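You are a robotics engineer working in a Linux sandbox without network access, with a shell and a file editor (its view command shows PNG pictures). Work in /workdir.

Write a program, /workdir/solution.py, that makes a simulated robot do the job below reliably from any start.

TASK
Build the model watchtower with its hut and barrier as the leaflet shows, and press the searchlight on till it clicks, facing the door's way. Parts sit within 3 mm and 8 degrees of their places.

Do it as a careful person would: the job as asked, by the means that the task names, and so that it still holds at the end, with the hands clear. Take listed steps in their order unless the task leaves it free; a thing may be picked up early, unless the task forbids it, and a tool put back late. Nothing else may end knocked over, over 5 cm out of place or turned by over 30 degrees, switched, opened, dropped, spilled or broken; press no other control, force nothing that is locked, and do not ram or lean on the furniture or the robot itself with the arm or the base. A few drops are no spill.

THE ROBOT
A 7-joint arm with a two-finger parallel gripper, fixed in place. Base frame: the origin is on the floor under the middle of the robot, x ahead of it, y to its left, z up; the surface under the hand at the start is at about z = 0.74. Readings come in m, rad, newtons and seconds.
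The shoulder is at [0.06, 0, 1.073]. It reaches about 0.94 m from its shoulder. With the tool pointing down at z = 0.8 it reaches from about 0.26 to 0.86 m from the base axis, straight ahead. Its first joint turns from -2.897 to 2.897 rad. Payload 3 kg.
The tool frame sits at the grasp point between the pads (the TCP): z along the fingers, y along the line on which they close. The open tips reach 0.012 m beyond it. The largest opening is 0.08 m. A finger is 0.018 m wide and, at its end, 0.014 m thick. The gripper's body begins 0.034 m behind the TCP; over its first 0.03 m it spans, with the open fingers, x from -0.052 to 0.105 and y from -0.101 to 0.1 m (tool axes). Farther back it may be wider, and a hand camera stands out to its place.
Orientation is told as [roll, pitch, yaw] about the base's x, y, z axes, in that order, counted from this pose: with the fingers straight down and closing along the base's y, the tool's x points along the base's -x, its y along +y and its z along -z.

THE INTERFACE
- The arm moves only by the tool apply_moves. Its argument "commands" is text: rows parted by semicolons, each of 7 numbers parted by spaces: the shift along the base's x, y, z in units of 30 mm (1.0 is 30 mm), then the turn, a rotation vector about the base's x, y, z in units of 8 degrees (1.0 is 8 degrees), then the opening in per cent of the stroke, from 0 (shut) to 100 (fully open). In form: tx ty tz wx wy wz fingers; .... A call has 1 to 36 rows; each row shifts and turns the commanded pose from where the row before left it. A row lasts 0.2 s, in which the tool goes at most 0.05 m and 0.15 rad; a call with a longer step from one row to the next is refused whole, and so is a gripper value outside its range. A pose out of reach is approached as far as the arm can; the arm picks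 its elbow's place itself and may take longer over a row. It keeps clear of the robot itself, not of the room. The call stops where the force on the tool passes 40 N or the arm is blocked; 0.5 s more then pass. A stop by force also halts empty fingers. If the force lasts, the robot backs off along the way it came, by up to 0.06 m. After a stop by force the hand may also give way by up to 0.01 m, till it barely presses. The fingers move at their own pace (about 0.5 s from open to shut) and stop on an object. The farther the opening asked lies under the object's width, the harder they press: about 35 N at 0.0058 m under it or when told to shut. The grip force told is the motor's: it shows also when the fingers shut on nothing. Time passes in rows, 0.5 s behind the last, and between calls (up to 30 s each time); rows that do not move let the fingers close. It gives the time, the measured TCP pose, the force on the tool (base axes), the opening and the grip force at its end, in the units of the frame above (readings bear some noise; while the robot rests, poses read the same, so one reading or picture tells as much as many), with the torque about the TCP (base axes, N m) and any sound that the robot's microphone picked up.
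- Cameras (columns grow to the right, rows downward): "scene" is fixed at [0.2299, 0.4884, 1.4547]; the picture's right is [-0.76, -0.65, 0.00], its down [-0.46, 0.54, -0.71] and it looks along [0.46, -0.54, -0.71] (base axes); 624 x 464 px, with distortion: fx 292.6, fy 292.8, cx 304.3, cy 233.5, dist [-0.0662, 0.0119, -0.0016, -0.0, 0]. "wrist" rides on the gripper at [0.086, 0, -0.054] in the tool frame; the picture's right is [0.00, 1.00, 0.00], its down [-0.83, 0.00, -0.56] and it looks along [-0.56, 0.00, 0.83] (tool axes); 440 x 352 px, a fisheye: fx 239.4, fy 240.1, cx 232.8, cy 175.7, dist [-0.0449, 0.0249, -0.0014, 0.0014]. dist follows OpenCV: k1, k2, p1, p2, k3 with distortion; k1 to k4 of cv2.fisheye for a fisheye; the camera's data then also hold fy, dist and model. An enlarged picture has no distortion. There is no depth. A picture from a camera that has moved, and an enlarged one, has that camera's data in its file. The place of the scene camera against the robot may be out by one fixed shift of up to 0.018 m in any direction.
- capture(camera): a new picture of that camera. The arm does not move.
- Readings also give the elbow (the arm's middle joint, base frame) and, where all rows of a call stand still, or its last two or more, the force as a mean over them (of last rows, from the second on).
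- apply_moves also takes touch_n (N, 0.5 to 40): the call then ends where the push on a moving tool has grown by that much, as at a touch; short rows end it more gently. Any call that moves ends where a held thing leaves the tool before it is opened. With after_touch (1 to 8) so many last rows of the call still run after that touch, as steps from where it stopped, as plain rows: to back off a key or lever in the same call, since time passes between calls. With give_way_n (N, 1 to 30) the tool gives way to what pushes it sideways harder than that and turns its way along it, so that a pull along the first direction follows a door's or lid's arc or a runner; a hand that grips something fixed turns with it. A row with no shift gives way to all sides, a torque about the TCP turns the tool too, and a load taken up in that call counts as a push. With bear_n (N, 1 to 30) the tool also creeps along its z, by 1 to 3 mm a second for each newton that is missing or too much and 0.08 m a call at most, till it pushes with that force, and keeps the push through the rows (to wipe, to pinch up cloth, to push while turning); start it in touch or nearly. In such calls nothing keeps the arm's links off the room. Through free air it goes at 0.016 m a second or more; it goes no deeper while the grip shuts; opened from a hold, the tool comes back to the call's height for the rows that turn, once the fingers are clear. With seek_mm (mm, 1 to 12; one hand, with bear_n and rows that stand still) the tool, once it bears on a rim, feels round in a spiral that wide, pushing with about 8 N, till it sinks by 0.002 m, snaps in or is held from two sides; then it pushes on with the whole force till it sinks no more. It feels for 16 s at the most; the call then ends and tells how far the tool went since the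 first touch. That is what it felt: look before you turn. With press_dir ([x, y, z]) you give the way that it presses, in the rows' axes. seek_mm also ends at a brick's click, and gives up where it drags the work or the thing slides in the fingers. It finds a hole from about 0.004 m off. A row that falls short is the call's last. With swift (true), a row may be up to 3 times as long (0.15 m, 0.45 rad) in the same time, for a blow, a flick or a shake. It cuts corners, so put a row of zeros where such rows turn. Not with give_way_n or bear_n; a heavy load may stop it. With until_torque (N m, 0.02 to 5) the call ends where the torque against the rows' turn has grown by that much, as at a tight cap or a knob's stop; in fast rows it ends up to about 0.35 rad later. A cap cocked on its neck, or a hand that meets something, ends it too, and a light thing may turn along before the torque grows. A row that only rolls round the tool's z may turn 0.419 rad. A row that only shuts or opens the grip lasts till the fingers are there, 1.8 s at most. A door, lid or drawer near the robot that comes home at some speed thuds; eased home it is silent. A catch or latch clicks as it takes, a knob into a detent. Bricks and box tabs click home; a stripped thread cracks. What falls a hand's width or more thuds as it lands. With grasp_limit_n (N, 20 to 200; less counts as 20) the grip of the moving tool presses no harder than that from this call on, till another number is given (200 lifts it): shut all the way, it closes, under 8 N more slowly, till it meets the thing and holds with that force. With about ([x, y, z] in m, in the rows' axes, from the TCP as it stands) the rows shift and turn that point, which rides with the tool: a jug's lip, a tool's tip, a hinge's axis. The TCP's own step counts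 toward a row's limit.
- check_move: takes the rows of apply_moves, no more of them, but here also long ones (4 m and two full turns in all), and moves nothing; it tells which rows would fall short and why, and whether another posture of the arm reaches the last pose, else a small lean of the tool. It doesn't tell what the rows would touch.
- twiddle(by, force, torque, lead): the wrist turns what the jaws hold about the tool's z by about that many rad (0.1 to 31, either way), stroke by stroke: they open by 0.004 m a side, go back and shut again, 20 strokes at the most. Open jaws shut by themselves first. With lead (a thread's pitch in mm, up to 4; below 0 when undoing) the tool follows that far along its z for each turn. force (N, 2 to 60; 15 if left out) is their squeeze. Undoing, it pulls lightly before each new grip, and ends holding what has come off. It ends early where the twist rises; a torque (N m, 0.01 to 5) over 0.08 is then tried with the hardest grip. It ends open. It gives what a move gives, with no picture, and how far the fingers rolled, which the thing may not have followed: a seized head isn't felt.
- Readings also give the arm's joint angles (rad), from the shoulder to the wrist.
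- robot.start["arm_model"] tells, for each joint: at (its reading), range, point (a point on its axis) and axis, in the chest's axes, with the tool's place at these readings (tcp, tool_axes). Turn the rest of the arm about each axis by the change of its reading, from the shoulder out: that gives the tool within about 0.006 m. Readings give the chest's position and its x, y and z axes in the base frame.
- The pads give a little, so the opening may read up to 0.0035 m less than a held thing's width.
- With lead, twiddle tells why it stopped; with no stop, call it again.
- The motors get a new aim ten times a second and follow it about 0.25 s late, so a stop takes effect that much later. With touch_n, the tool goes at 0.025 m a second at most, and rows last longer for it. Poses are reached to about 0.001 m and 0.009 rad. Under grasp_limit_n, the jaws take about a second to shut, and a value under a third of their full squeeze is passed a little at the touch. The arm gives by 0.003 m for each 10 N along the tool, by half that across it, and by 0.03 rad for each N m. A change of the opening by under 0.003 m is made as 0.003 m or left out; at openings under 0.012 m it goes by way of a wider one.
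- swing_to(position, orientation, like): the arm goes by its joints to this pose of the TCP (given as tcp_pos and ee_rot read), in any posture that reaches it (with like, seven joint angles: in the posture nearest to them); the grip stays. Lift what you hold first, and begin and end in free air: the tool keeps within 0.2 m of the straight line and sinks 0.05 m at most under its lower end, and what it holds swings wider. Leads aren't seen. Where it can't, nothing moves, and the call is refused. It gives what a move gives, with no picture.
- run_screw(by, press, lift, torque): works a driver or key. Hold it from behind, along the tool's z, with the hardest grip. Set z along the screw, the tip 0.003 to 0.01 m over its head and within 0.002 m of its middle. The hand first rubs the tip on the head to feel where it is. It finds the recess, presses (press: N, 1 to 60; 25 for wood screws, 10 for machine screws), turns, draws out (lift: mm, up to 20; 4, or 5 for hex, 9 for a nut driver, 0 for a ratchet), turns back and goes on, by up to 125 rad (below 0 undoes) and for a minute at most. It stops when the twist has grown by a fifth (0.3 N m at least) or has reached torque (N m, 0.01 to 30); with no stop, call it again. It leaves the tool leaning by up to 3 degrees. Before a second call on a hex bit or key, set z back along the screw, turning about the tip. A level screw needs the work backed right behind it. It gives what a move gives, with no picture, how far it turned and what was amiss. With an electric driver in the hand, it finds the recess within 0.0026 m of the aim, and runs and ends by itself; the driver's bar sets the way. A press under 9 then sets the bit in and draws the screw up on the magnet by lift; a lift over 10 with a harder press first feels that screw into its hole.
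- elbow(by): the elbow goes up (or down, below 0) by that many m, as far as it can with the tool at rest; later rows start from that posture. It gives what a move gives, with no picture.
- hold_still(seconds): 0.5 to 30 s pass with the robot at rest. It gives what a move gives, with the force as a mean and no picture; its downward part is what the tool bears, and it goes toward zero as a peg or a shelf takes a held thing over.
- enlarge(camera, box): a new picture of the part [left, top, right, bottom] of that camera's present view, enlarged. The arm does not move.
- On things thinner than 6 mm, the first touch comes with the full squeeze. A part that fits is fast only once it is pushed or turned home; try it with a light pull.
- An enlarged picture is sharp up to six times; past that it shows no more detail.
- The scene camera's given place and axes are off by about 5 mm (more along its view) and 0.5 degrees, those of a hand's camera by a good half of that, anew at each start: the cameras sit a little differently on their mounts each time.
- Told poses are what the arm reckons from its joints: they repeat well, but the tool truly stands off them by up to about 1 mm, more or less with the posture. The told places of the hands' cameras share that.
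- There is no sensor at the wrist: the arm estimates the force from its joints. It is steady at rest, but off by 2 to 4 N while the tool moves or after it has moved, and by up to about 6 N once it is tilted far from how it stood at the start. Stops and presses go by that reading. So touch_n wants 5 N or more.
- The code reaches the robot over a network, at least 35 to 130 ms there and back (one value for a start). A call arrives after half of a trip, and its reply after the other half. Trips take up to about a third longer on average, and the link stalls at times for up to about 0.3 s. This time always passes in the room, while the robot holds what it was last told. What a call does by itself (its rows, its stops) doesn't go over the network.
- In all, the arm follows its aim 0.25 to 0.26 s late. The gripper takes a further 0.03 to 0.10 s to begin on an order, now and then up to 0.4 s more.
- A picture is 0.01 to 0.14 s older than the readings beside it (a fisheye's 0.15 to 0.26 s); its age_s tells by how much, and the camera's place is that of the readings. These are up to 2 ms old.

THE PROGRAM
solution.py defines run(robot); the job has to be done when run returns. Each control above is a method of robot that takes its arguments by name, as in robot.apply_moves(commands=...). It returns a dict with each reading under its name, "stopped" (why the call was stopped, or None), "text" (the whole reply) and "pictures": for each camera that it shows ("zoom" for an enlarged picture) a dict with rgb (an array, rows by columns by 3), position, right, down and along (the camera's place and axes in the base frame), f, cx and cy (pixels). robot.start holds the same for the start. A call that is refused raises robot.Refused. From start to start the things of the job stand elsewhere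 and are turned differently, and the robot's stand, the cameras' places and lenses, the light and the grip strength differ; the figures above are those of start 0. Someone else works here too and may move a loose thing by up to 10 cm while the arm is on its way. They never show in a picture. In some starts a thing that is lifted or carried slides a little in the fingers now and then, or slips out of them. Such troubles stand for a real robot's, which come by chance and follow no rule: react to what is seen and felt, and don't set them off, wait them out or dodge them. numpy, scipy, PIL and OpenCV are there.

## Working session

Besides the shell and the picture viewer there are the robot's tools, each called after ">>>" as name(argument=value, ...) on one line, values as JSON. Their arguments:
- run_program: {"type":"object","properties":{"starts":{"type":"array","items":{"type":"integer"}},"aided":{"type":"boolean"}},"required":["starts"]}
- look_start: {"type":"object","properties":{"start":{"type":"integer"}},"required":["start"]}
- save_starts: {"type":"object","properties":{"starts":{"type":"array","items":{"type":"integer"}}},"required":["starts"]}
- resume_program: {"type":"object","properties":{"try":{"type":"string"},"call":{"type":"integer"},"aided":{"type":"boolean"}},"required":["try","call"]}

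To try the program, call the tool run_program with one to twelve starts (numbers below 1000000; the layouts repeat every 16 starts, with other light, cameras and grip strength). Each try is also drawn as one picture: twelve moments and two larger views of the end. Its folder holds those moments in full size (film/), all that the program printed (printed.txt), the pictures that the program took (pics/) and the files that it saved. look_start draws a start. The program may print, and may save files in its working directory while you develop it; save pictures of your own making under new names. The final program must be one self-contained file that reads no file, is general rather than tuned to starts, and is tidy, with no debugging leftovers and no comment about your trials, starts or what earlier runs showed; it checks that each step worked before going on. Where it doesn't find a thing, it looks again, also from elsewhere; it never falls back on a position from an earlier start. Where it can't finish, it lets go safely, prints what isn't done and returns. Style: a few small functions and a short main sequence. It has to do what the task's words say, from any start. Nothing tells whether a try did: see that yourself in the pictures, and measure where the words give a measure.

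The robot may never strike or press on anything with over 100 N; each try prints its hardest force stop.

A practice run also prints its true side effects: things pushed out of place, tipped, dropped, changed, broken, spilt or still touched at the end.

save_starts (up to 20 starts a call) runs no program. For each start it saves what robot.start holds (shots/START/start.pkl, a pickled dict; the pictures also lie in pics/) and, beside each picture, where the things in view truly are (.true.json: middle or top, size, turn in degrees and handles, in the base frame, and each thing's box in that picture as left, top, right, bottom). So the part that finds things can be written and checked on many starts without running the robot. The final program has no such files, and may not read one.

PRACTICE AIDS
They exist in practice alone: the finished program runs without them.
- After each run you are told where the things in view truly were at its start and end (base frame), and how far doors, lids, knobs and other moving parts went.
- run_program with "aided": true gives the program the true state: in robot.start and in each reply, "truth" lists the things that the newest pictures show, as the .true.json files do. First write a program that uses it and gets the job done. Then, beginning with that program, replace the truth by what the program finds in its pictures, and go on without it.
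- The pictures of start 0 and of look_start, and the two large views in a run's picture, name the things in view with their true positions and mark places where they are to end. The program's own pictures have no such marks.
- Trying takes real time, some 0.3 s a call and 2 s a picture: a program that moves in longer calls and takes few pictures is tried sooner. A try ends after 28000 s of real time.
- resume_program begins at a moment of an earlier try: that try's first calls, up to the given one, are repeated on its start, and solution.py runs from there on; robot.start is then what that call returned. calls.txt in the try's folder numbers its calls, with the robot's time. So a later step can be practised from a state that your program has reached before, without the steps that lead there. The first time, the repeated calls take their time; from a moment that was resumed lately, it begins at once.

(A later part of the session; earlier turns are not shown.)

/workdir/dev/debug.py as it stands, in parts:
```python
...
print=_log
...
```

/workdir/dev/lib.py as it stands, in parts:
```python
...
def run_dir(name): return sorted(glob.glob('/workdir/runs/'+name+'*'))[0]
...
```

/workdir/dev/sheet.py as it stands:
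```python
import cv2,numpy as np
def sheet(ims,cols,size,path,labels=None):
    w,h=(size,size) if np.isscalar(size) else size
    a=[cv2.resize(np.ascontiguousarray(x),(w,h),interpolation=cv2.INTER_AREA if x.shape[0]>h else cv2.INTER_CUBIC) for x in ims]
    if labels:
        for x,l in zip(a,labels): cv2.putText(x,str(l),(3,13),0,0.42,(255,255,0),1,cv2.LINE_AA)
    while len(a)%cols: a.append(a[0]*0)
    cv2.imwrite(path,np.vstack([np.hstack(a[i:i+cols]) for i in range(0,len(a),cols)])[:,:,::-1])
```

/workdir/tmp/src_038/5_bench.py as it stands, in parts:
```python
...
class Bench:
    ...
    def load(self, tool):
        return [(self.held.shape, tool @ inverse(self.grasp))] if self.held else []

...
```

```bash
cd /workdir; cat src/3_vision.py src/5_bench.py
```

```text
# ---------------------------------------------------------------- pictures

def sample(image, pixels):
    """Colours at sub-pixel places."""
    flat = pixels.reshape(-1, 2).astype(np.float32)
    rows = np.resize(flat, (len(flat) // 1024 + 1, 1024, 2))
    found = cv2.remap(image, rows, None, cv2.INTER_LINEAR, borderMode=cv2.BORDER_REPLICATE)
    return found.reshape(-1, 3)[:len(flat)].reshape(*pixels.shape[:-1], 3)


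def toned(light):
    """Light on a scale where equal steps are equal contrasts."""
    return np.log(np.sqrt(light) + 24)


class View:
    """An enlarged picture, its camera, and the (shape, pose) pairs known to stand in its way."""

    def __init__(self, picture, mount=np.eye(4), screens=()):
        self.rgb = picture["rgb"].astype(np.float32)
        self.light = cv2.GaussianBlur((self.rgb + 1) ** 2, (0, 0), 0.8)
        self.tone = toned(self.light)
        self.grey = np.median(self.tone[::4, ::4], axis=(0, 1))
        self.size = np.array(self.rgb.shape[1::-1])
        self.focal, self.centre = picture["f"], np.array([picture["cx"], picture["cy"]])
        axes = np.array([picture[axis] for axis in ("right", "down", "along")]).T
        self.told = frame(picture["position"], Rotation.from_matrix(axes).as_rotvec())
        self.pose = self.told @ mount
        self.screens = list(screens)
        self.maps = {}

    @property
    def eye(self):
        return self.pose[:3, 3]

    def local(self, points):
        return (points - self.eye) @ self.pose[:3, :3]

    def pixels(self, points):
        local = self.local(points)
        return local[..., :2] / np.maximum(local[..., 2:], MM) * self.focal + self.centre

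    def on_level(self, pixels, height):
        """Where the rays through these pixels meet a level plane."""
        rays = np.c_[(pixels - self.centre) / self.focal, np.ones(len(pixels))] @ self.pose[:3, :3].T
        return self.eye + rays * (height - self.eye[2]) / np.minimum(rays[:, 2:], -0.01)

    def scale(self, point):
        """Pixels per metre at a point."""
        return self.focal / max(self.local(point)[2], 0.02)

    def shows(self, points, owner=None):
        """Which points lie in the picture with no screen, save their owner, before them."""
        pixels = self.pixels(points)
        free = ((pixels > 3) & (pixels < self.size - 4)).all(1)
        for shape, pose in self.screens:
            if shape is not owner and free.any():
                back = inverse(pose)
                free[free] = ~shape.hides(carry(back, points[free]), carry(back, self.eye), shape.shade)
        return free

    def edges_of(self, shape, pose, screened=True):
        """Places, pixels, picture directions and lengths of the edge marks in sight."""
        seen = shape.marks_seen_from(carry(inverse(pose), self.eye))
        points, spans = carry(pose, shape.marks[seen]), shape.spans[seen] @ pose[:3, :3].T
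        if screened:
            free = self.shows(points, shape)
            points, spans = points[free], spans[free]
        strokes = self.pixels(points + spans / 2) - self.pixels(points - spans / 2)
        return points, self.pixels(points), unit(strokes), np.linalg.norm(strokes, axis=1)

    def nearest_edges(self, pixels, along, lengths, reach):
        """Offset (pixels) and contrast of the likeliest picture edge across each mark."""
        steps = np.arange(-np.ceil(reach) - 2, np.ceil(reach) + 3)
        taps = np.linspace(-0.4, 0.4, 5)[:, None] * (along * lengths[:, None])[:, None, None]
        across = steps[:, None, None] * (along @ [[0, 1], [-1, 0]])[:, None, None]
        profile = sample(self.light, pixels[:, None, None] + across + taps).mean(2)
        slope, contrast = (np.linalg.norm(p[:, 2:] - p[:, :-2], axis=2) for p in (profile, toned(profile)))
        before, here, after = slope[:, :-2], slope[:, 1:-1], slope[:, 2:]
        peaks = np.where((here >= before) & (here > after), contrast[:, 1:-1], 0)
        best = np.argmax(np.sqrt(peaks) * np.exp(-(steps[2:-2] / reach) ** 2), axis=1)
        before, here, after, peak = (a[np.arange(len(best)), best] for a in (before, here, after, peaks))
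        fraction = (after - before) / np.maximum(4 * here - 2 * (before + after), 1e-6)
        return steps[2:-2][best] + fraction * (peak > 0), peak


def firmness(contrast):
    return contrast ** 2 / (contrast ** 2 + 0.06 ** 2)


def edge_terms(view, shape, pose, reach):
    """For each mark in sight: its place, the way it would have to move, how far (m), and a weight."""
    points, pixels, along, lengths = view.edges_of(shape, pose)
    if not len(points):
        return np.zeros((0, 3)), np.zeros((0, 3)), np.zeros(0), np.zeros(0)
    scale = view.scale(pose[:3, 3])
    reach = max(reach * scale, 1.5)
    offsets, contrast = view.nearest_edges(pixels, along, lengths, reach)
    across, local = along @ [[0, 1], [-1, 0]], view.local(points)
    ways = np.c_[across, -np.sum(across * local[:, :2], axis=1) / local[:, 2]] @ view.pose[:3, :3].T
    weights = firmness(contrast) * np.minimum(lengths / scale / (3 * MM), 1.5) / (1 + (2.5 * offsets / reach) ** 2)
    return points, ways, offsets * local[:, 2] / view.focal, weights


LOOSE = np.array([20 * MM, 20 * MM, 1 * MM, 0.2 * DEG, 0.2 * DEG, 30 * DEG])
FREE = np.array([8 * MM, 8 * MM, 8 * MM, 2 * DEG, 2 * DEG, 5 * DEG])
ASKEW = np.array([8 * MM, 8 * MM, 8 * MM, 15 * DEG, 15 * DEG, 15 * DEG])
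REACHES = np.array([3, 2.5, 2, 1.5, 1, 1, 0.6, 0.6, 0.4]) * MM


def fitted(shape, guess, views, play=LOOSE, axes=np.eye(4), reaches=REACHES):
    """The pose whose edges lie on the pictures' edges; play is the guess's doubt along and about the axes."""
    basis = np.kron(np.eye(2), axes[:3, :3])
    stiffness = basis @ np.diag(play ** -2.0) @ basis.T
    pose = guess
    for reach in reaches:
        normal, pull = stiffness.copy(), stiffness @ np.concatenate(difference(pose, guess))
        for view in views:
            points, ways, gaps, weights = edge_terms(view, shape, pose, reach)
            levers = np.c_[ways, np.cross(points - pose[:3, 3], ways)]
            weighted = levers.T * weights / (0.3 * MM + reach) ** 2
            normal, pull = normal + weighted @ levers, pull + weighted @ gaps
        step = np.linalg.solve(normal, pull)
        pose = nudged(pose, step[:3], step[3:])
    return pose


# ---------------------------------------------------------------- recognising

def edge_maps(view, shrink):
    """For eight directions, how clearly an edge of that direction lies near each pixel of the shrunk picture."""
    if shrink not in view.maps:
        small = cv2.resize(view.tone, None, fx=shrink, fy=shrink, interpolation=cv2.INTER_AREA)
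        right, down = (cv2.Sobel(small, -1, *order) / 4 for order in ((1, 0), (0, 1)))
        slopes = [np.linalg.norm(down * np.cos(a) - right * np.sin(a), axis=2) for a in np.arange(8) * np.pi / 8]
        maps = [cv2.dilate(firmness(np.maximum(slopes[i] - 1.5 * slopes[i - 4], 0)), np.ones((2, 2))) for i in range(8)]
        view.maps[shrink] = np.array([np.pad(m - 0.6 * cv2.GaussianBlur(m, (0, 0), 5), 1) for m in maps], np.float32)
    return view.maps[shrink]


def searched(shape, stances, view, centre, radius, cell=2 * MM, keep=2):
    """The stances (poses about the origin), shifted level to within radius of centre, that best match the edges."""
    shrink = min(1, round(1.3 / (cell * view.scale(centre)), 2))
    maps = edge_maps(view, shrink)
    focal, middles = np.float32(view.focal * shrink), ((view.centre + 0.5) * shrink + 1.5).astype(np.float32)
    line = np.arange(-radius, radius + cell / 2, cell)
    shifts = np.array([(x, y, 0) for x in line for y in line if np.hypot(x, y) <= radius])
    steps, found = (shifts @ view.pose[:3, :3]).astype(np.float32).T[:, :, None], []
    for stance in stances:
        pose = frame((*centre[:2], 0)) @ stance
        points, _, along, lengths = view.edges_of(shape, pose, screened=False)
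        chosen = np.searchsorted(np.cumsum(lengths), (np.arange(90) + 0.5) / 90 * lengths.sum())
        x, y, z = view.local(points[chosen]).astype(np.float32).T[:, None] + steps
        columns, rows = ((a / z * focal + middle).clip(0, count - 1).astype(np.int32)
                         for a, middle, count in zip((x, y), middles, maps.shape[:0:-1]))
        directions = (np.round(bearing(along[chosen].T) * 8 / np.pi) % 8).astype(np.int32)
        scores = maps.ravel()[(directions * maps.shape[1] + rows) * maps.shape[2] + columns].mean(1)
        found.append((scores.max(), frame(shifts[scores.argmax()]) @ pose))
    best = []
    for _, pose in sorted(found, key=lambda f: -f[0]):
        if len(best) < keep and all(d > 5 * cell or a > 20 * DEG for d, a in (apart(pose, other) for other in best)):
            best.append(pose)
    return best


def edge_support(shape, pose, views, within=0.5 * MM):
    """The length (m) of the shape's edges that the pictures confirm, and the length in sight."""
    confirmed = total = 0
    for view in views:
        _, pixels, along, lengths = view.edges_of(shape, pose)
        if len(pixels):
            scale = view.scale(carry(pose, shape.middle))
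            near = max(within * scale, 1.2)
            offsets, contrast = view.nearest_edges(pixels, along, lengths, 1.5 * near)
            confirmed += lengths @ (firmness(1.5 * contrast) * np.exp(-(offsets / near) ** 4)) / scale
            total += lengths.sum() / scale
    return confirmed, total


def tints(view, pixels):
    """Brightness, redness and yellowness at pixels, against the grey of the table."""
    red, green, blue = np.moveaxis(sample(view.tone, pixels) - view.grey, -1, 0)
    return np.stack([(red + green) / 2, red - green, green - blue], -1)


def tint_of(shape, pose, views, colour):
    """The tints that the views show where the shape has this colour; not a number if none shows most of it."""
    found = []
    for view in views:
        seen = shape.spots_seen_from(carry(inverse(pose), view.eye))
        points = carry(pose, shape.spots[seen[shape.colours[seen] == colour]])
        points = points[view.shows(points, shape)]
        if len(points) > 0.6 * np.sum(shape.colours == colour):
            found += list(tints(view, view.pixels(points)))
    return np.median(found, axis=0) if found else np.full(3, np.nan)


def unrest(view):
    """How strongly corners, and edges of any kind, show round each pixel, known things apart."""
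    grid = np.dstack(np.meshgrid(*(np.arange(2, length, 4) for length in view.size)))
    bare = view.shows(view.on_level(grid.reshape(-1, 2), TABLE)).reshape(grid.shape[:2])
    bare = cv2.resize(cv2.erode(bare.astype(np.float32), np.ones((3, 3))), view.size) > 0.99
    right, down = (cv2.Sobel(view.tone, -1, *order) / 4 * bare[..., None] for order in ((1, 0), (0, 1)))
    slope = np.sqrt(np.sum(right ** 2 + down ** 2, axis=2)) + 1e-6
    xx, xy, yy = (cv2.GaussianBlur(firmness(slope / 2.5) / slope ** 2 * np.sum(a * b, axis=2), (0, 0), 9)
                  for a, b in ((right, right), (right, down), (down, down)))
    return (xx + yy) / 2 - np.hypot((xx - yy) / 2, xy), xx + yy


def plain_share(view, edges, places, radius):
    """For each place, the share of a ring about it that shows bare grey table, and the share that is in sight."""
    angles = np.arange(24) * np.pi / 12
    rings = places[:, None] + radius * np.c_[np.cos(angles), np.sin(angles), 0 * angles]
    pixels, shown = view.pixels(rings), view.shows(rings.reshape(-1, 3)).reshape(-1, len(angles))
    smooth = sample(cv2.merge([edges] * 3), pixels)[..., 0] < 0.13
    grey = np.abs(tints(view, pixels)[..., 1:]).max(-1) < 0.1
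    return (smooth & grey & shown).mean(1), shown.mean(1)


def lone_corners(view):
    """Places of corners, the strongest first: the clear ones amid bare table, and the doubtful ones."""
    corners, edges = unrest(view)
    rows, columns = np.nonzero((corners == cv2.dilate(corners, np.ones((15, 15)))) & (corners > 0.05))
    order = np.argsort(-corners[rows, columns])
    spots, clear = view.on_level(np.c_[columns, rows][order], TABLE + 0.02), corners[rows, columns][order] > 0.075
    free = view.shows(spots)
    if not free.any():
        return [], []
    plain, shown = plain_share(view, edges, spots, 0.06)
    likely = free & clear & (plain > 0.52 * shown)
    return spots[likely], spots[free & ~likely & (plain > np.where(clear, 0.1, 0.52) * shown)]


def stances(part, rests, step):
    """The part lying on the table at the origin in each of these ways, turned all round."""
    return [spin(angle) @ raised(rest, TABLE) for rest in rests
            for angle in np.arange(0, np.pi / 2 if part.square and abs(rest[2, 2]) > 0.99 else 2 * np.pi, step)]


def evidence(shape, pose, views, within=0.5 * MM):
    """The length (m) of edges that speak for the pose, less those that speak against it."""
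    confirmed, total = edge_support(shape, pose, views, within)
    return confirmed - total / 2


def match(shape, pose, views, within=0.5 * MM):
    """The share of the edges in sight that the pictures confirm."""
    confirmed, total = edge_support(shape, pose, views, within)
    return confirmed / (total + 0.01)


def relocated(shape, guess, views, radius, play=LOOSE, turns=(0,)):
    """The best fit within a level shift of radius from the guess."""
    turned = [spin(turn) @ frame((*-guess[:2, 3], 0)) @ guess for turn in turns]
    found = searched(shape, turned, views[-1], guess[:3, 3], radius, max(2 * MM, shape.radius / 35), 3)
    return max((fitted(shape, pose, views, play) for pose in [guess] + found), key=lambda p: match(shape, p, views))


def mount_error(shape, pose, views):
    """The wrist camera's offset from its told place, from views of one thing that lies on the table."""
    sightings = []
    for view in views:
        seen = relocated(shape, pose, [view], 25 * MM, FREE, np.arange(-3, 4) * DEG)
        seen = fitted(shape, seen, [view], FREE)
        if match(shape, seen, [view]) > 0.55:
            sightings.append((view.told, inverse(view.pose) @ seen))
    if len(sightings) < 3:
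        raise Trouble("the base is not where it was")

    def misfits(x):
        thing, mount = frame((x[0], x[1], TABLE)) @ spin(x[2]), frame(x[3:6], x[6:])
        gaps = [difference(thing, told @ mount @ local) for told, local in sightings]
        return np.concatenate([np.r_[shift / (0.5 * MM), turn / (0.25 * DEG)] for shift, turn in gaps]
                              + [x[3:6] / (3 * MM), x[6:] / (0.35 * DEG)])

    x = least_squares(misfits, np.r_[pose[:2, 3], bearing(pose[:, 0]), np.zeros(6)], loss="soft_l1", f_scale=2).x
    return frame(x[3:6], x[6:]), frame((x[0], x[1], TABLE)) @ spin(x[2])


# ---------------------------------------------------------------- the bench: where things are, and ways round them

FOLD = np.array([0, -1, 0, 0.6, 0, 0, 0])
ROOMY, TIGHT = 12 * MM, 4 * MM


def cloud_of(poses, without=None):
    """Points on things, each with the extra room to be left round it."""
    extra = {LEAFLET: 5 * MM, WALLS: 10 * MM, SCENE_CAMERA: 20 * MM}
    return np.vstack([np.c_[carry(pose, part.shape.cloud), np.full(len(part.shape.cloud), extra.get(part, 0))]
                      for part, pose in poses.items() if part is not without])


def off_robot(tool):
    """The level distance from the tool to the robot's column or, if they are nearer, the posts behind that."""
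    x, y = tool[:2, 3]
    return min(np.hypot(x, y), np.hypot(x + 0.25, abs(y) - 0.3))


class Bench:
    """What is known of the scene, with moves and looks that respect it."""

    def __init__(self, robot):
        self.arm = Arm(robot)
        self.poses = {SCENE_CAMERA: frame(robot.start["pictures"]["scene"]["position"])}
        self.built, self.lost = [BASE], {}
        self.held, self.grasp, self.span = None, None, 0
        self.mount = np.eye(4)
        self.surveys = 0
        self.failures, self.impasses = collections.Counter(), collections.Counter()

    @property
    def floor(self):
        """The height above which nothing unseen can stand."""
        return TABLE + (0.075 if LEAFLET in self.poses else 0.28)

    @property
    def obstacles(self):
        """The poses of things to keep clear of. Till it is found, a part that got lost may sit askew on its seat."""
        model = {part: self.poses[part] for part in self.built if part in self.poses}
        for part in STEPS:
            if self.surveys and part not in self.poses and part is not self.held and part.under in model:
                model[part] = raised(model[part.under] @ part.seat, part.peg_height)
        return self.poses | model

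    def on_table(self, places, margin=0):
        """Which places lie on the table before the leaflet, this far or more from its edges."""
        x, y, _ = carry(inverse(self.poses[LEAFLET]), places).T
        return (np.abs(x) < 0.55 - margin) & (np.abs(y + 0.2) < 0.37 - margin)

    def tiles(self, place):
        """Places to look down on so as to see all of the table, the nearest to the given one first."""
        tiles = carry(self.poses[LEAFLET], [(x, y, 0.01) for x in (-0.3, 0, 0.3) for y in (-0.34, -0.08)])
        return sorted(tiles, key=lambda tile: np.linalg.norm(tile - place))

    def middle(self, part):
        return carry(self.poses[part], part.shape.middle)

    def seat(self, part):
        return self.poses[part.under] @ part.seat

    def shift_model(self, part, seen):
        """Notes that the model has been pushed over the table, so that a part of it stands as seen."""
        base = levelled(seen) @ inverse(self.poses[part]) @ self.poses[BASE]
        self.poses[BASE] = raised(base, TABLE - base[2, 3])
        for built in self.built[1:]:
            self.poses[built] = self.seat(built)

    def lose(self, part, place):
        """Notes that a part must be looked for anew, beginning at this place."""
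        self.poses.pop(part, None)
        self.lost[part] = place

    def load(self, tool):
        return [(self.held.shape, tool @ inverse(self.grasp))] if self.held else []

    def lowest(self, tool):
        return min(carry(pose, shape.corners)[:, 2].min() for shape, pose in hand(tool, STROKE) + self.load(tool))

    def slack(self, bodies, cloud, joints=None):
        """Room (m) left round (shape, pose) bodies and, given its joints, the arm, beyond what they need."""
        least = 0.05
        for shape, pose in bodies:
            lowest = carry(pose, shape.corners)[:, 2].min()
            near = cloud[cloud[:, 2] > lowest - 0.05]
            near = near[np.sum((near[:, :3] - carry(pose, shape.middle)) ** 2, axis=1) < (shape.radius + 0.05) ** 2]
            gaps = -shape.depth(carry(inverse(pose), near[:, :3])) - near[:, 3] if len(near) else [1]
            least = min(least, min(np.min(gaps), lowest - TABLE) - (4 * MM if shape is PALM else 1.5 * MM))
        if joints is not None:
            balls = self.arm.link_balls(joints)
            high = cloud[cloud[:, 2] > balls[:, 2].min() - 0.13]
            if len(high):
                least = min(least, (cdist(balls, high[:, :3]) - high[:, 3]).min() - 0.068)
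        return least

    def rooms_between(self, first, last, cloud):
        """The room round the arm, the hand and its load along the joints' straight line, and the poses on it."""
        line = np.linspace(first, last, int(np.abs(last - first).max() / 0.04) + 2)
        tools, opening = self.arm.chain(line)[2], max(self.arm.width, self.arm.opening)
        return [self.slack(hand(tool, opening) + self.load(tool), cloud, q) for tool, q in zip(tools, line)], tools

    def lifted(self, tool, height, inward):
        """The tool raised till all of the hand is above a height, and drawn toward the robot by a share of that."""
        rise = max(0, height - self.lowest(tool))
        return frame((*(-inward * rise * unit(tool[:2, 3])), rise)) @ tool

    def crossing_clear(self, stations, cloud, room):
        for first, last in zip(stations, stations[1:]):
            rooms, tools = self.rooms_between(first, last, cloud)
            low = min(map(self.lowest, tools)) < self.floor - 0.012
            if low or min(rooms) < room or min(map(off_robot, tools)) < 0.22:
                return False
        return True

    def way_to(self, goal, posture, room=ROOMY):
        return self.way_between([self.arm.tool, goal], [self.arm.joints, posture], room)

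    def way_between(self, poses, ends, room=ROOMY):
        """Poses over two tool poses, as low as leaves the way clear, and joint angles between; or None."""
        cloud = cloud_of(self.obstacles)
        for fold, height, inward in itertools.product((0, 0.35, 0.7), np.arange(self.floor, 1.2, 0.045), (0, 0.6)):
            tools = [self.lifted(tool, height, inward) for tool in poses]
            stations, ease = self.arm.solve(tools, ends)
            if fold:
                folded = (stations + fold * FOLD).clip(*(self.arm.limits + [0.1, -0.1]).T)
                stations = np.insert(stations, 1, folded, axis=0)
            if ease.min() > -0.5 and self.crossing_clear(stations, cloud, room):
                legs = [self.rooms_between(low, high, cloud)[0] for low, high in zip(ends, stations[[0, -1]])]
                if all(min(leg) > min(leg[0] - MM, 0) for leg in legs):
                    return tools, stations
        return None

    def travel(self, goal, posture, way=None):
        """Up, across by the joints, and down to the goal."""
        way = way or self.way_to(goal, posture) or self.way_to(goal, posture, TIGHT)
        if way is None:
            raise Trouble("there is no clear way for the arm")
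        (above_start, above_goal), stations = way
        self.glide(above_start, stations[0])
        if np.abs(self.arm.joints - stations[0]).max() > 0.3:
            (above_start, above_goal), stations = self.way_to(goal, posture) or way
            self.glide(above_start, stations[0])
        stages = np.vstack([np.linspace(first, last, int(np.abs(last - first).max() / 1.2) + 2)[1:]
                            for first, last in zip(stations, stations[1:])])
        for pose, joints in zip([*self.arm.chain(stages)[2][:-1], above_goal], stages):
            self.check(self.arm.swing(pose, joints))
        self.glide(goal, posture)

    def glide(self, pose, joints):
        """Goes straight to a near pose; with a leaning elbow by the joints, as rows would not keep its lean."""
        if apart(self.arm.tool, pose)[0] > 2 * MM:
            self.check(self.arm.swing(pose, joints) if abs(joints[TWIST]) > 0.4 else self.arm.follow([pose]))

    def mind_forearm(self, goal):
        """The arm picks its elbow's place itself; makes sure that it can go on to the goal as it leans now."""
        if self.slack([], cloud_of(self.obstacles), self.arm.solve([goal], self.arm.joints)[0][0]) < -4 * MM:
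            raise FellShort("the forearm would touch something")

    def move(self, poses, **options):
        self.check(self.arm.follow(poses, **options))

    def check(self, stopped=None):
        if self.held and self.arm.width < self.span - 6 * MM:
            part, self.held = self.held, None
            self.lose(part, self.arm.tool[:3, 3])
            raise Trouble(f"the {part.name} left the fingers")
        if stopped:
            raise (FellShort if stopped is SHORT else Trouble)(f"the arm stopped: {stopped}")

    def screens(self, eye, point, radius):
        """The known things that may stand between an eye and the ball about a point."""
        ray = unit(point - eye)
        return [(part.shape, pose) for part, pose in self.poses.items()
                if np.linalg.norm(np.cross(self.middle(part) - eye, ray)) < part.shape.radius + 1.5 * radius]

    def snap(self, point, radius):
        """A view of the ball about a point from where the hand is."""
        tool = self.arm.tool
        screens = hand(tool, self.arm.width) + self.load(tool) + self.screens((tool @ CAMERA)[:3, 3], point, radius)
        return View(self.arm.picture(point, radius), self.mount, screens)

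    def viewpoints(self, point, side, distance, slant, target):
        """Reachable, clear tool poses and postures that see the point, the ones nearest to the wish first."""
        lead = 6 * DEG
        sight = carry(CAMERA, [0, -np.sin(lead), np.cos(lead)]) - CAMERA[:3, 3]
        wishes = sorted(itertools.product(np.arange(-180, 180, 20), (0, -12, 12, -24, 24), (1, 1.25, 1.6)),
                        key=lambda wish: abs(wish[0]) / 30 + abs(wish[1]) / 15 + 4 * (wish[2] - 1))
        tools = []
        for turn, more, farther in wishes:
            tool = spin(side + turn * DEG) @ frame(turn=(0, 34 * DEG - lead - slant - more * DEG, 0)) @ DOWN
            tools.append(frame(point - carry(tool, CAMERA[:3, 3] + sight * distance * farther)) @ tool)
        cloud, (joints, ease) = cloud_of(self.obstacles), self.arm.postures(tools, twists=[0])
        probes = point + 12 * MM * np.vstack([np.eye(3), -np.eye(3)[:2]])
        for tool, posture in itertools.compress(zip(tools, joints), ease > 0.05):
            eye = (tool @ CAMERA)[:3, 3]
            hidden = any(part.shape.hides(carry(inverse(pose), probes), carry(inverse(pose), eye)).any()
                         for part, pose in self.poses.items() if target not in (part, ANYTHING))
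            roomy = self.lowest(tool) > self.floor and off_robot(tool) > 0.32
            if roomy and not hidden and self.slack(hand(tool, STROKE), cloud, posture) > 0.015:
                yield tool, posture

    def look(self, point, radius, side=None, distance=0.28, slant=40 * DEG, target=None):
        """Goes to see the point, looking toward the bearing side if it can; gives a list of one view or none."""
        side = bearing(point) if side is None else side
        for tool, posture in itertools.islice(self.viewpoints(point, side, distance, slant, target), 5):
            way = self.way_to(tool, posture)
            if way:
                with contextlib.suppress(FellShort):
                    self.travel(tool, posture, way)
                    return [self.snap(point, radius)]
        return []
```

View /workdir/tmp_ims.png

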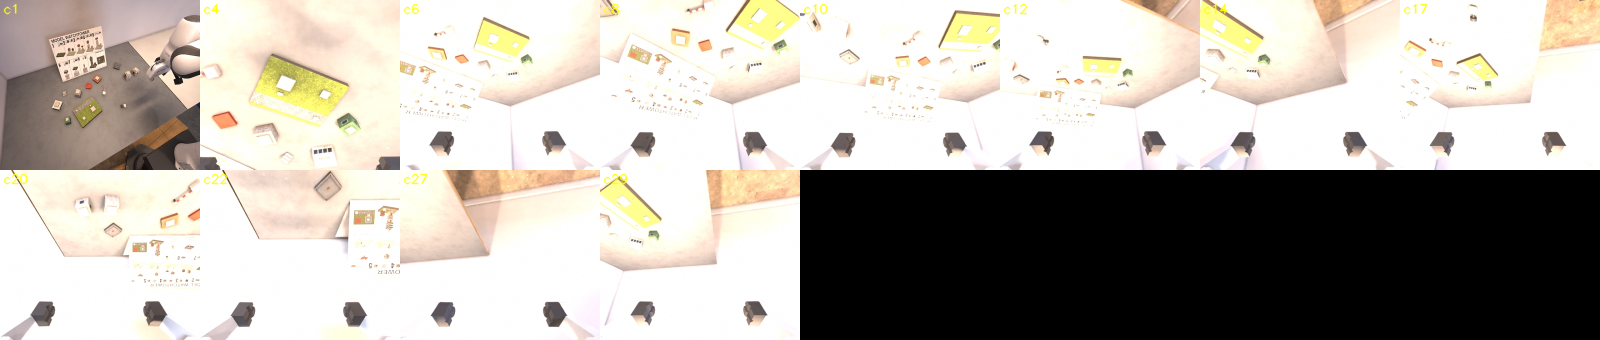

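```bash
cd /workdir; cat > tmp/v1.py <<'E'
import sys; sys.path.insert(0,'/workdir/dev')
from lib import *
d=run_dir('046_start230')+'/pics/'
fs=['000_scene','000_wrist','001_zoom','004_zoom','011_zoom','024_zoom']
for f in fs:
    im=cv2.imread(d+f+'.png'); print(f,im.shape,np.median(im,axis=(0,1)),(im.min(2)>=254).mean(), json.load(open(d+f+'.json')).keys())
sheet([cv2.imread(d+f+'.png')[:,:,::-1] for f in fs],3,(560,440),'/workdir/tmp_ims.png',fs)
E
rm -f tmp_ims.png; OMP_NUM_THREADS=1 python tmp/v1.py; cat src/2_kit.py
```

```text
000_scene (464, 624, 3) [123. 136. 156.] 0.0016301945181255526 dict_keys(['position', 'right', 'down', 'along', 'f', 'cx', 'cy', 'fy', 'dist', 'model', 'age_s'])
000_wrist (352, 440, 3) [254. 255. 255.] 0.494427944214876 dict_keys(['position', 'right', 'down', 'along', 'f', 'cx', 'cy', 'fy', 'dist', 'model', 'age_s'])
001_zoom (458, 624, 3) [124. 136. 156.] 0.002428339491658269 dict_keys(['position', 'right', 'down', 'along', 'f', 'cx', 'cy', 'age_s'])
004_zoom (440, 440, 3) [226. 251. 255.] 0.03866735537190082 dict_keys(['position', 'right', 'down', 'along', 'f', 'cx', 'cy', 'age_s'])
011_zoom (440, 440, 3) [254. 255. 255.] 0.6334917355371901 dict_keys(['position', 'right', 'down', 'along', 'f', 'cx', 'cy', 'age_s'])
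024_zoom (440, 440, 3) [253. 255. 255.] 0.4546435950413223 dict_keys(['position', 'right', 'down', 'along', 'f', 'cx', 'cy', 'age_s'])


# ---------------------------------------------------------------- the kit, the leaflet and the hand

def peg(width, depth, foot, height, x=0, y=0):
    top = foot + height
    corners = [block(width, depth, (foot - 0.15, top - 1.5)), block(width - 3, depth - 3, (top - 1.5, top))]
    return np.vstack(corners) + np.array([x, y, 0]) * MM


def pane(width, x, z):
    """A door or window on the front (-y) of a body of this width."""
    return block(x, (-width / 2 - 0.05, -width / 2 + 0.3), z)


def windows(width, spans, z, quarters=range(4)):
    return ("black", *[corners for x in spans for corners in all_round(pane(width, x, z), quarters)])


class Part:
    """A part, its seat on the part under it, and the faces by which it can be gripped.

    A grip is (closing axis, its span along that axis, rectangles that the pads may press on), the
    rectangles given along the two other axes. Square parts look the same after a quarter turn.
    """

    def __init__(self, name, shape, under=None, seat=(0, 0, 0), grips=(), square=False, peg_height=8):
        self.name, self.shape, self.under, self.grips, self.square = name, shape, under, grips, square
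        self.seat, self.peg_height = frame(np.array(seat) * MM), peg_height * MM
        self.upright = frame((*-shape.middle[:2], 0))

    @functools.cache
    def rests(self, firmness=0.15):
        """The ways in which the part lies this firmly on a level top through the origin, the upright one first."""
        solids = [hull for _, hull in self.shape.solids]
        centre = np.average([h.points.mean(0) for h in solids], axis=0, weights=[h.volume for h in solids])
        found, rests = [], [self.upright]
        for face in np.unique(ConvexHull(self.shape.corners).equations.round(4), axis=0):
            rest = frame(turn=Rotation.align_vectors([[0, 0, -1]], [face[:3]])[0].as_rotvec())
            rest = frame((*-carry(rest, self.shape.middle)[:2], -face[3])) @ rest
            corners, (*above, height) = carry(rest, self.shape.corners), carry(rest, centre)
            rim = ConvexHull(corners[corners[:, 2] < 0.3 * MM, :2]).equations
            found.append((-(rim @ [*above, 1]).max() / height, rest))
        for margin, rest in sorted(found, key=lambda way: -way[0]):
            known = max(same[2, :3] @ rest[2, :3] for other in rests for same in self.alike(other))
            if margin > firmness and known < np.cos(15 * DEG):
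                rests.append(rest)
        return rests

    def alike(self, pose):
        return [pose @ spin(q * np.pi / 2) for q in range(4 if self.square else 1)]

    def off(self, pose, other):
        """Distance and angle between two poses, as far as they can be told apart."""
        return min((apart(pose, same) for same in self.alike(other)), key=lambda gap: gap[1])


def walls(width, height):
    return [(axis, (-width / 2, width / 2), [((-width / 2, width / 2), (0, height))]) for axis in (0, 1)]


def storey(name, width, height, under, seat, colour, *trim, square=True):
    shape = Shape((colour, block(width, width, (0, height))), ("grey", peg(30, 30, height, 8)), *trim)
    return Part(name, shape, under, seat, walls(width, height), square)


BASE = Part("tower base", Shape(
    ("soil", block(170, 130, (0.3, 21.8))), ("grey", block(170, (-57.4, -27.8), (21.75, 21.85))),
    ("green", block(170, (-65, -57.4), (21.75, 21.85)), block(170, (-27.8, 65), (21.75, 21.85))),
    ("pale", peg(30, 30, 22, 8, -35, 20), peg(18, 18, 22, 7, 48, 28), peg(12, 8, 22, 5, -35, -10.85),
     peg(11, 11, 22, 6.8, 62.3, -42.4)), pitch=5 * MM))
HUT = Part("sentry hut", Shape(
    ("green", block(34, 34, (0, 42))), ("grey", peg(18, 18, 42, 7)), ("red", pane(34, 16.4, (0, 34))),
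    windows(34, [14], (22, 33.7), (1, 2, 3))), BASE, (48, 28, 22), walls(34, 42), peg_height=7)
DOOR = storey("door storey", 44, 52, BASE, (-35, 20, 22), "grey", ("red", pane(44, 18.6, (17.4, 48.2))), square=False)
HUT_ROOF = Part("pointed roof", Shape(("red", np.vstack([block(42.6, 42.6, (0, 9.3)), [0, 0, 23.1 * MM]]))),
                HUT, (0, 0, 42), walls(42, 9), True, 7)
SLIT = storey("slit storey", 44, 38, DOOR, (0, 0, 52), "grey", windows(44, [(-14, -4), (4, 14)], (20, 22.6)))
TREADS = [((-16, -8), (0, 6)), ((-8, 0), (0, 12)), ((0, 8), (0, 18))]
STAIR = Part("door stair", Shape(("grey", *[block(24, y, z) for y, z in TREADS]), pitch=3 * MM), BASE,
             (-35, -10.85, 22), peg_height=5,
             grips=[(0, (-12, 12), TREADS), *[(1, (y[0], 8), [((-12, 12), (z[1] - 6, z[1]))]) for y, z in TREADS]])
WINDOW = storey("window storey", 44, 45, SLIT, (0, 0, 38), "grey", windows(44, [16], (16, 33.6)))
BARRIER = Part("striped barrier", Shape(
    ("grey", block(22, 22, (0, 24)), *[block((x, x + 9), 4, (18, 22)) for x in (-65, -47, -29)]),
    ("red", *[block((x, x + 9), 4, (18, 22)) for x in (-56, -38, -20)]),
    ("black", block((-62, -57.3), 4.8, (0, 18))), pitch=3 * MM), BASE, (62.3, -42.4, 22), walls(22, 24), peg_height=7)
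LEDGE = storey("tower ledge", 58, 14, WINDOW, (0, 0, 45), "brown")
CABIN = storey("lookout cabin", 54, 36, LEDGE, (0, 0, 14), "grey",
               windows(54, [(x - 4.9, x + 4.9) for x in (-18, -6, 6, 18)], (13.1, 30)))
ROOF = Part("railed roof", Shape(
    ("grey", block(58, 58, (0, 13.3)), *all_round(block(51.8, (24.7, 25.9), (22.3, 23.5))),
     *all_round(block((24.7, 25.9), (24.7, 25.9), (13.3, 22.3)))),
    ("yellow", lathe([(2.5, 13.3), (2.5, 19.5), (1.7, 21)]))), CABIN, (0, 0, 36), walls(58, 13), True)
DRUM = frame((0, 0, 28 * MM), (np.pi / 2, 0, 0))
LAMP = Part("searchlight", Shape(
    ("black", lathe([(10, 0), (10, 8)]), lathe([(4, 8), (4, 20)])),
    ("grey", carry(DRUM, lathe([(6, -11.2), (10, -7.2), (10, 10), (9, 11)]))),
    ("yellow", carry(DRUM, lathe([(8.9, 10.9), (8.9, 11.1), (3, 11.9)]))), pitch=2.5 * MM), ROOF, (0, 0, 13.3),
    [(0, (-10, 10), [((-9, 7), (25, 31))]), (1, (-11.8, 11.2), [((-5, 5), (23, 33))])])
STEPS = [HUT, DOOR, HUT_ROOF, SLIT, STAIR, WINDOW, BARRIER, LEDGE, CABIN, ROOF, LAMP]

LEAFLET = Part("leaflet", Shape(("paper", carry(frame(turn=(62 * DEG, 0, 0)), block(420, (0, 297), (0, 2)))),
                                pitch=10 * MM, shade=12 * MM))
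WALLS = Part("walls", Shape(("grey", block(1200, (190, 200), (0, 650)), block((-585, -575), (-900, 200), (0, 650))),
                            pitch=30 * MM))
SCENE_CAMERA = Part("scene camera", Shape(("black", block(100, 100, (-40, 100))), pitch=20 * MM))
ANYTHING = object()

CAMERA = frame((0.086, 0, -0.054))
CAMERA[:3, :3] = unit(np.array([[0, 1, 0], [-0.828, 0, -0.56], [-0.56, 0, 0.828]])).T
PALM = Shape(("grey", np.vstack([block(42, 196, (-42, -34)), block(50, 206, (-60, -42)), block(62, 206, (-112, -90))]),
              block((-52, -25), 36, (-87, -45)), block(64, 230, (-132, -88)), lathe([(62, -170), (62, -110)], 8),
              np.vstack([block((25, 35), 14, (-103, -88)), block((85, 95), 14, (-80, -64))]),
              carry(CAMERA, block(30, 28, (-31, -3)))), pitch=20 * MM, shade=2 * MM)
FINGER = Shape(("grey", block(18, (0, 14), (-8, 12)), block(21, (12, 27), (-36, -24)),
                np.vstack([block(18, (6, 14), (-8, -7)), block(21, (12, 27), (-26, -24))])), shade=1.5 * MM)


def hand(tool, opening):
    """The hand's shapes and poses."""
    return [(PALM, tool)] + [(FINGER, tool @ spin(a) @ frame((0, opening / 2, 0))) for a in (0, np.pi)]
```

View /workdir/tmp_ims.png

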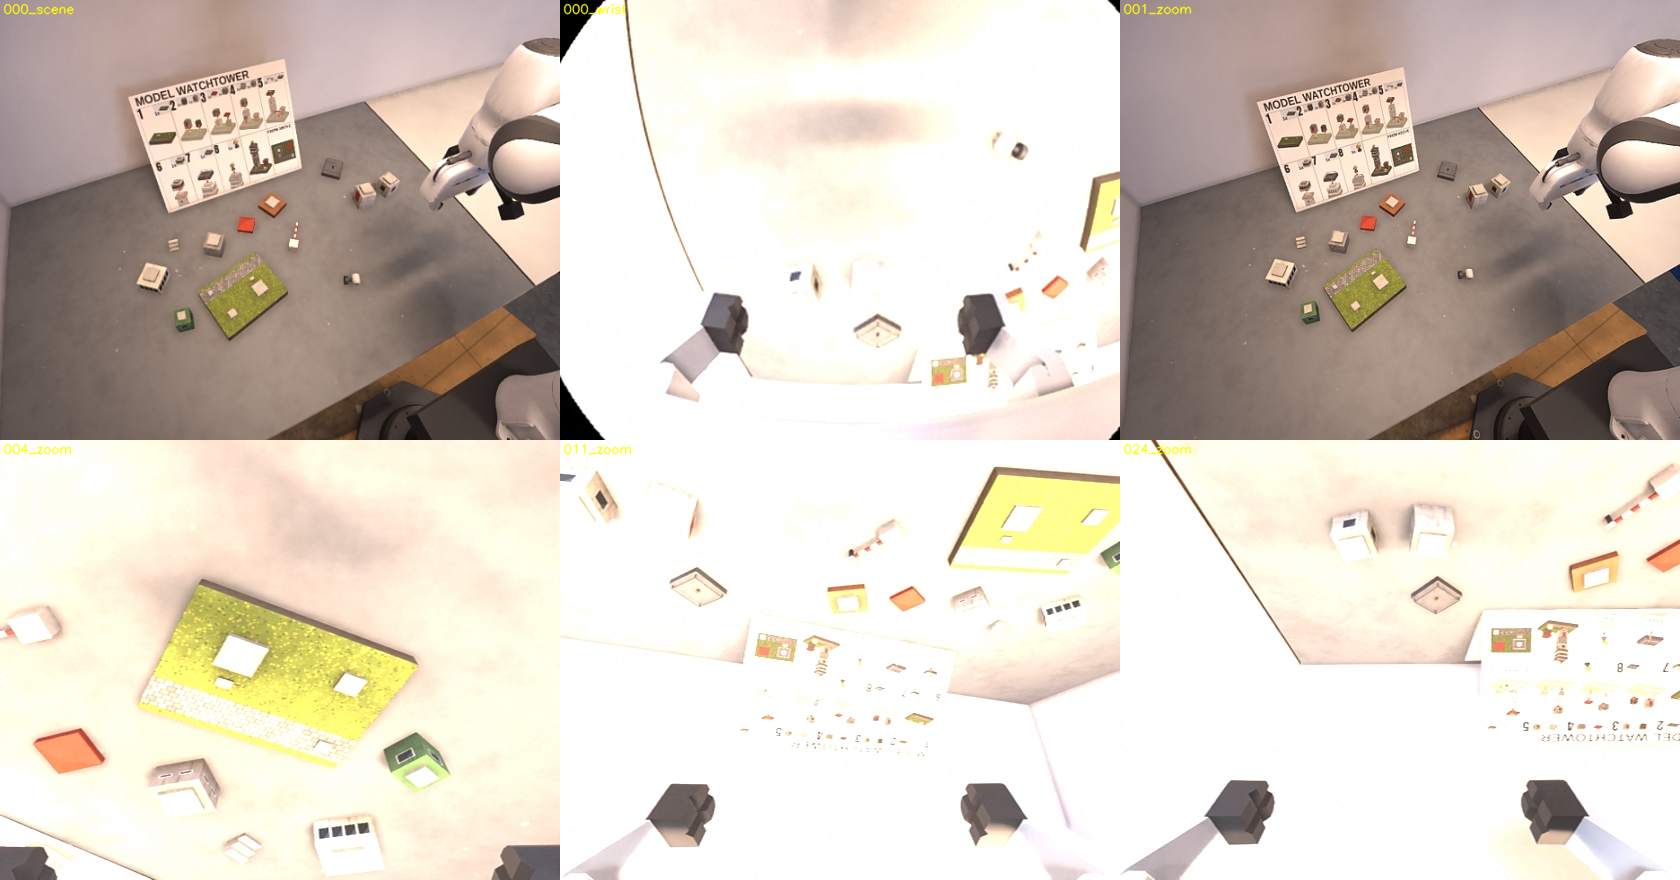

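>>> save_starts(starts=[400,401,402,403,404,405,406,407,408,409,410,411,412,413,414,415,416,417,418,419])

```text
shots/400: start.pkl, pics/000_scene.true.json, pics/000_wrist.true.json
shots/401: start.pkl, pics/000_scene.true.json, pics/000_wrist.true.json
shots/402: start.pkl, pics/000_scene.true.json, pics/000_wrist.true.json
shots/403: start.pkl, pics/000_scene.true.json, pics/000_wrist.true.json
shots/404: start.pkl, pics/000_scene.true.json, pics/000_wrist.true.json
shots/405: start.pkl, pics/000_scene.true.json, pics/000_wrist.true.json
shots/406: start.pkl, pics/000_scene.true.json, pics/000_wrist.true.json
shots/407: start.pkl, pics/000_scene.true.json, pics/000_wrist.true.json
shots/408: start.pkl, pics/000_scene.true.json, pics/000_wrist.true.json
shots/409: start.pkl, pics/000_scene.true.json, pics/000_wrist.true.json
shots/410: start.pkl, pics/000_scene.true.json, pics/000_wrist.true.json
shots/411: start.pkl, pics/000_scene.true.json, pics/000_wrist.true.json
shots/412: start.pkl, pics/000_scene.true.json, pics/000_wrist.true.json
shots/413: start.pkl, pics/000_scene.true.json, pics/000_wrist.true.json
shots/414: start.pkl, pics/000_scene.true.json, pics/000_wrist.true.json
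shots/415: start.pkl, pics/000_scene.true.json, pics/000_wrist.true.json
shots/416: start.pkl, pics/000_scene.true.json, pics/000_wrist.true.json
shots/417: start.pkl, pics/000_scene.true.json, pics/000_wrist.true.json
shots/418: start.pkl, pics/000_scene.true.json, pics/000_wrist.true.json
shots/419: start.pkl, pics/000_scene.true.json, pics/000_wrist.true.json
```

>>> save_starts(starts=[420,421,422,423,424,425,426,427,428,429,430,431,432,433,434,435,436,437,438,439])

```text
shots/420: start.pkl, pics/000_scene.true.json, pics/000_wrist.true.json
shots/421: start.pkl, pics/000_scene.true.json, pics/000_wrist.true.json
shots/422: start.pkl, pics/000_scene.true.json, pics/000_wrist.true.json
shots/423: start.pkl, pics/000_scene.true.json, pics/000_wrist.true.json
shots/424: start.pkl, pics/000_scene.true.json, pics/000_wrist.true.json
shots/425: start.pkl, pics/000_scene.true.json, pics/000_wrist.true.json
shots/426: start.pkl, pics/000_scene.true.json, pics/000_wrist.true.json
shots/427: start.pkl, pics/000_scene.true.json, pics/000_wrist.true.json
shots/428: start.pkl, pics/000_scene.true.json, pics/000_wrist.true.json
shots/429: start.pkl, pics/000_scene.true.json, pics/000_wrist.true.json
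shots/430: start.pkl, pics/000_scene.true.json, pics/000_wrist.true.json
shots/431: start.pkl, pics/000_scene.true.json, pics/000_wrist.true.json
shots/432: start.pkl, pics/000_scene.true.json, pics/000_wrist.true.json
shots/433: start.pkl, pics/000_scene.true.json, pics/000_wrist.true.json
shots/434: start.pkl, pics/000_scene.true.json, pics/000_wrist.true.json
shots/435: start.pkl, pics/000_scene.true.json, pics/000_wrist.true.json
shots/436: start.pkl, pics/000_scene.true.json, pics/000_wrist.true.json
shots/437: start.pkl, pics/000_scene.true.json, pics/000_wrist.true.json
shots/438: start.pkl, pics/000_scene.true.json, pics/000_wrist.true.json
shots/439: start.pkl, pics/000_scene.true.json, pics/000_wrist.true.json
```

>>> save_starts(starts=[440,441,442,443,444,445,446,447,448,449,450,451,452,453,454,455,456,457,458,459])

```text
shots/440: start.pkl, pics/000_scene.true.json, pics/000_wrist.true.json
shots/441: start.pkl, pics/000_scene.true.json, pics/000_wrist.true.json
shots/442: start.pkl, pics/000_scene.true.json, pics/000_wrist.true.json
shots/443: start.pkl, pics/000_scene.true.json, pics/000_wrist.true.json
shots/444: start.pkl, pics/000_scene.true.json, pics/000_wrist.true.json
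shots/445: start.pkl, pics/000_scene.true.json, pics/000_wrist.true.json
shots/446: start.pkl, pics/000_scene.true.json, pics/000_wrist.true.json
shots/447: start.pkl, pics/000_scene.true.json, pics/000_wrist.true.json
shots/448: start.pkl, pics/000_scene.true.json, pics/000_wrist.true.json
shots/449: start.pkl, pics/000_scene.true.json, pics/000_wrist.true.json
shots/450: start.pkl, pics/000_scene.true.json, pics/000_wrist.true.json
shots/451: start.pkl, pics/000_scene.true.json, pics/000_wrist.true.json
shots/452: start.pkl, pics/000_scene.true.json, pics/000_wrist.true.json
shots/453: start.pkl, pics/000_scene.true.json, pics/000_wrist.true.json
shots/454: start.pkl, pics/000_scene.true.json, pics/000_wrist.true.json
shots/455: start.pkl, pics/000_scene.true.json, pics/000_wrist.true.json
shots/456: start.pkl, pics/000_scene.true.json, pics/000_wrist.true.json
shots/457: start.pkl, pics/000_scene.true.json, pics/000_wrist.true.json
shots/458: start.pkl, pics/000_scene.true.json, pics/000_wrist.true.json
shots/459: start.pkl, pics/000_scene.true.json, pics/000_wrist.true.json
```

```bash
cd /workdir; cat > tmp/v2.py <<'E'
import sys; sys.path.insert(0,'/workdir/dev')
from lib import *
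rows=[]
for d in glob.glob('/workdir/shots/*')+glob.glob('/workdir/runs/*'):
    if not os.path.exists(d+'/pics/000_wrist.png'): continue
    n=int(os.path.basename(d).split('start')[-1])
    w=cv2.imread(d+'/pics/000_wrist.png'); s=cv2.imread(d+'/pics/000_scene.png')
    if w is None or s is None: continue
    rows.append((n,(w.min(2)>=250).mean(),(w.max(2)>=254).mean(),np.median(w),np.median(s),d))
seen=set(); out=[]
for r in sorted(rows,key=lambda r:-r[3]):
    if r[0] not in seen: seen.add(r[0]); out.append(r)
print(len(out))
for r in out[:22]+out[-8:]: print(r[0],r[0]%16,'%.2f %.2f %.0f %.0f'%r[1:5],r[5][9:])
sel=out[:18]+out[-6:]
sheet([cv2.imread(r[5]+'/pics/000_wrist.png')[:,:,::-1] for r in sel],6,(270,216),'/workdir/tmp_ims.png',[str(r[0]) for r in sel])
E
rm -f tmp_ims.png; OMP_NUM_THREADS=1 python tmp/v2.py
```

```text
112
230 6 0.62 0.87 255 139 runs/046_start230
414 14 0.01 0.13 162 114 shots/414
455 7 0.00 0.15 153 140 shots/455
430 14 0.00 0.16 148 101 shots/430
413 13 0.00 0.12 145 121 shots/413
443 11 0.01 0.07 144 134 shots/443
431 15 0.01 0.06 144 123 shots/431
415 15 0.00 0.00 143 133 shots/415
221 13 0.00 0.08 143 120 runs/038_start221
410 10 0.00 0.11 140 113 shots/410
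458 10 0.00 0.01 140 123 shots/458
220 12 0.00 0.05 140 105 runs/038_start220
435 3 0.00 0.04 139 133 shots/435
437 5 0.00 0.12 139 120 shots/437
228 4 0.00 0.09 139 119 runs/046_start228
404 4 0.00 0.05 138 130 shots/404
138 10 0.00 0.09 138 100 runs/028_start138
447 15 0.00 0.00 137 119 shots/447
456 8 0.00 0.05 136 135 shots/456
229 5 0.00 0.04 136 117 runs/046_start229
408 8 0.00 0.04 135 116 shots/408
452 4 0.00 0.00 135 136 shots/452
426 10 0.00 0.00 105 150 shots/426
449 1 0.00 0.00 104 120 shots/449
10 10 0.00 0.00 104 119 shots/10
214 6 0.00 0.00 103 113 runs/038_start214
15 15 0.00 0.00 102 122 shots/15
222 14 0.00 0.00 101 118 runs/038_start222
418 2 0.00 0.00 99 127 shots/418
133 5 0.00 0.00 91 128 runs/028_start133
```

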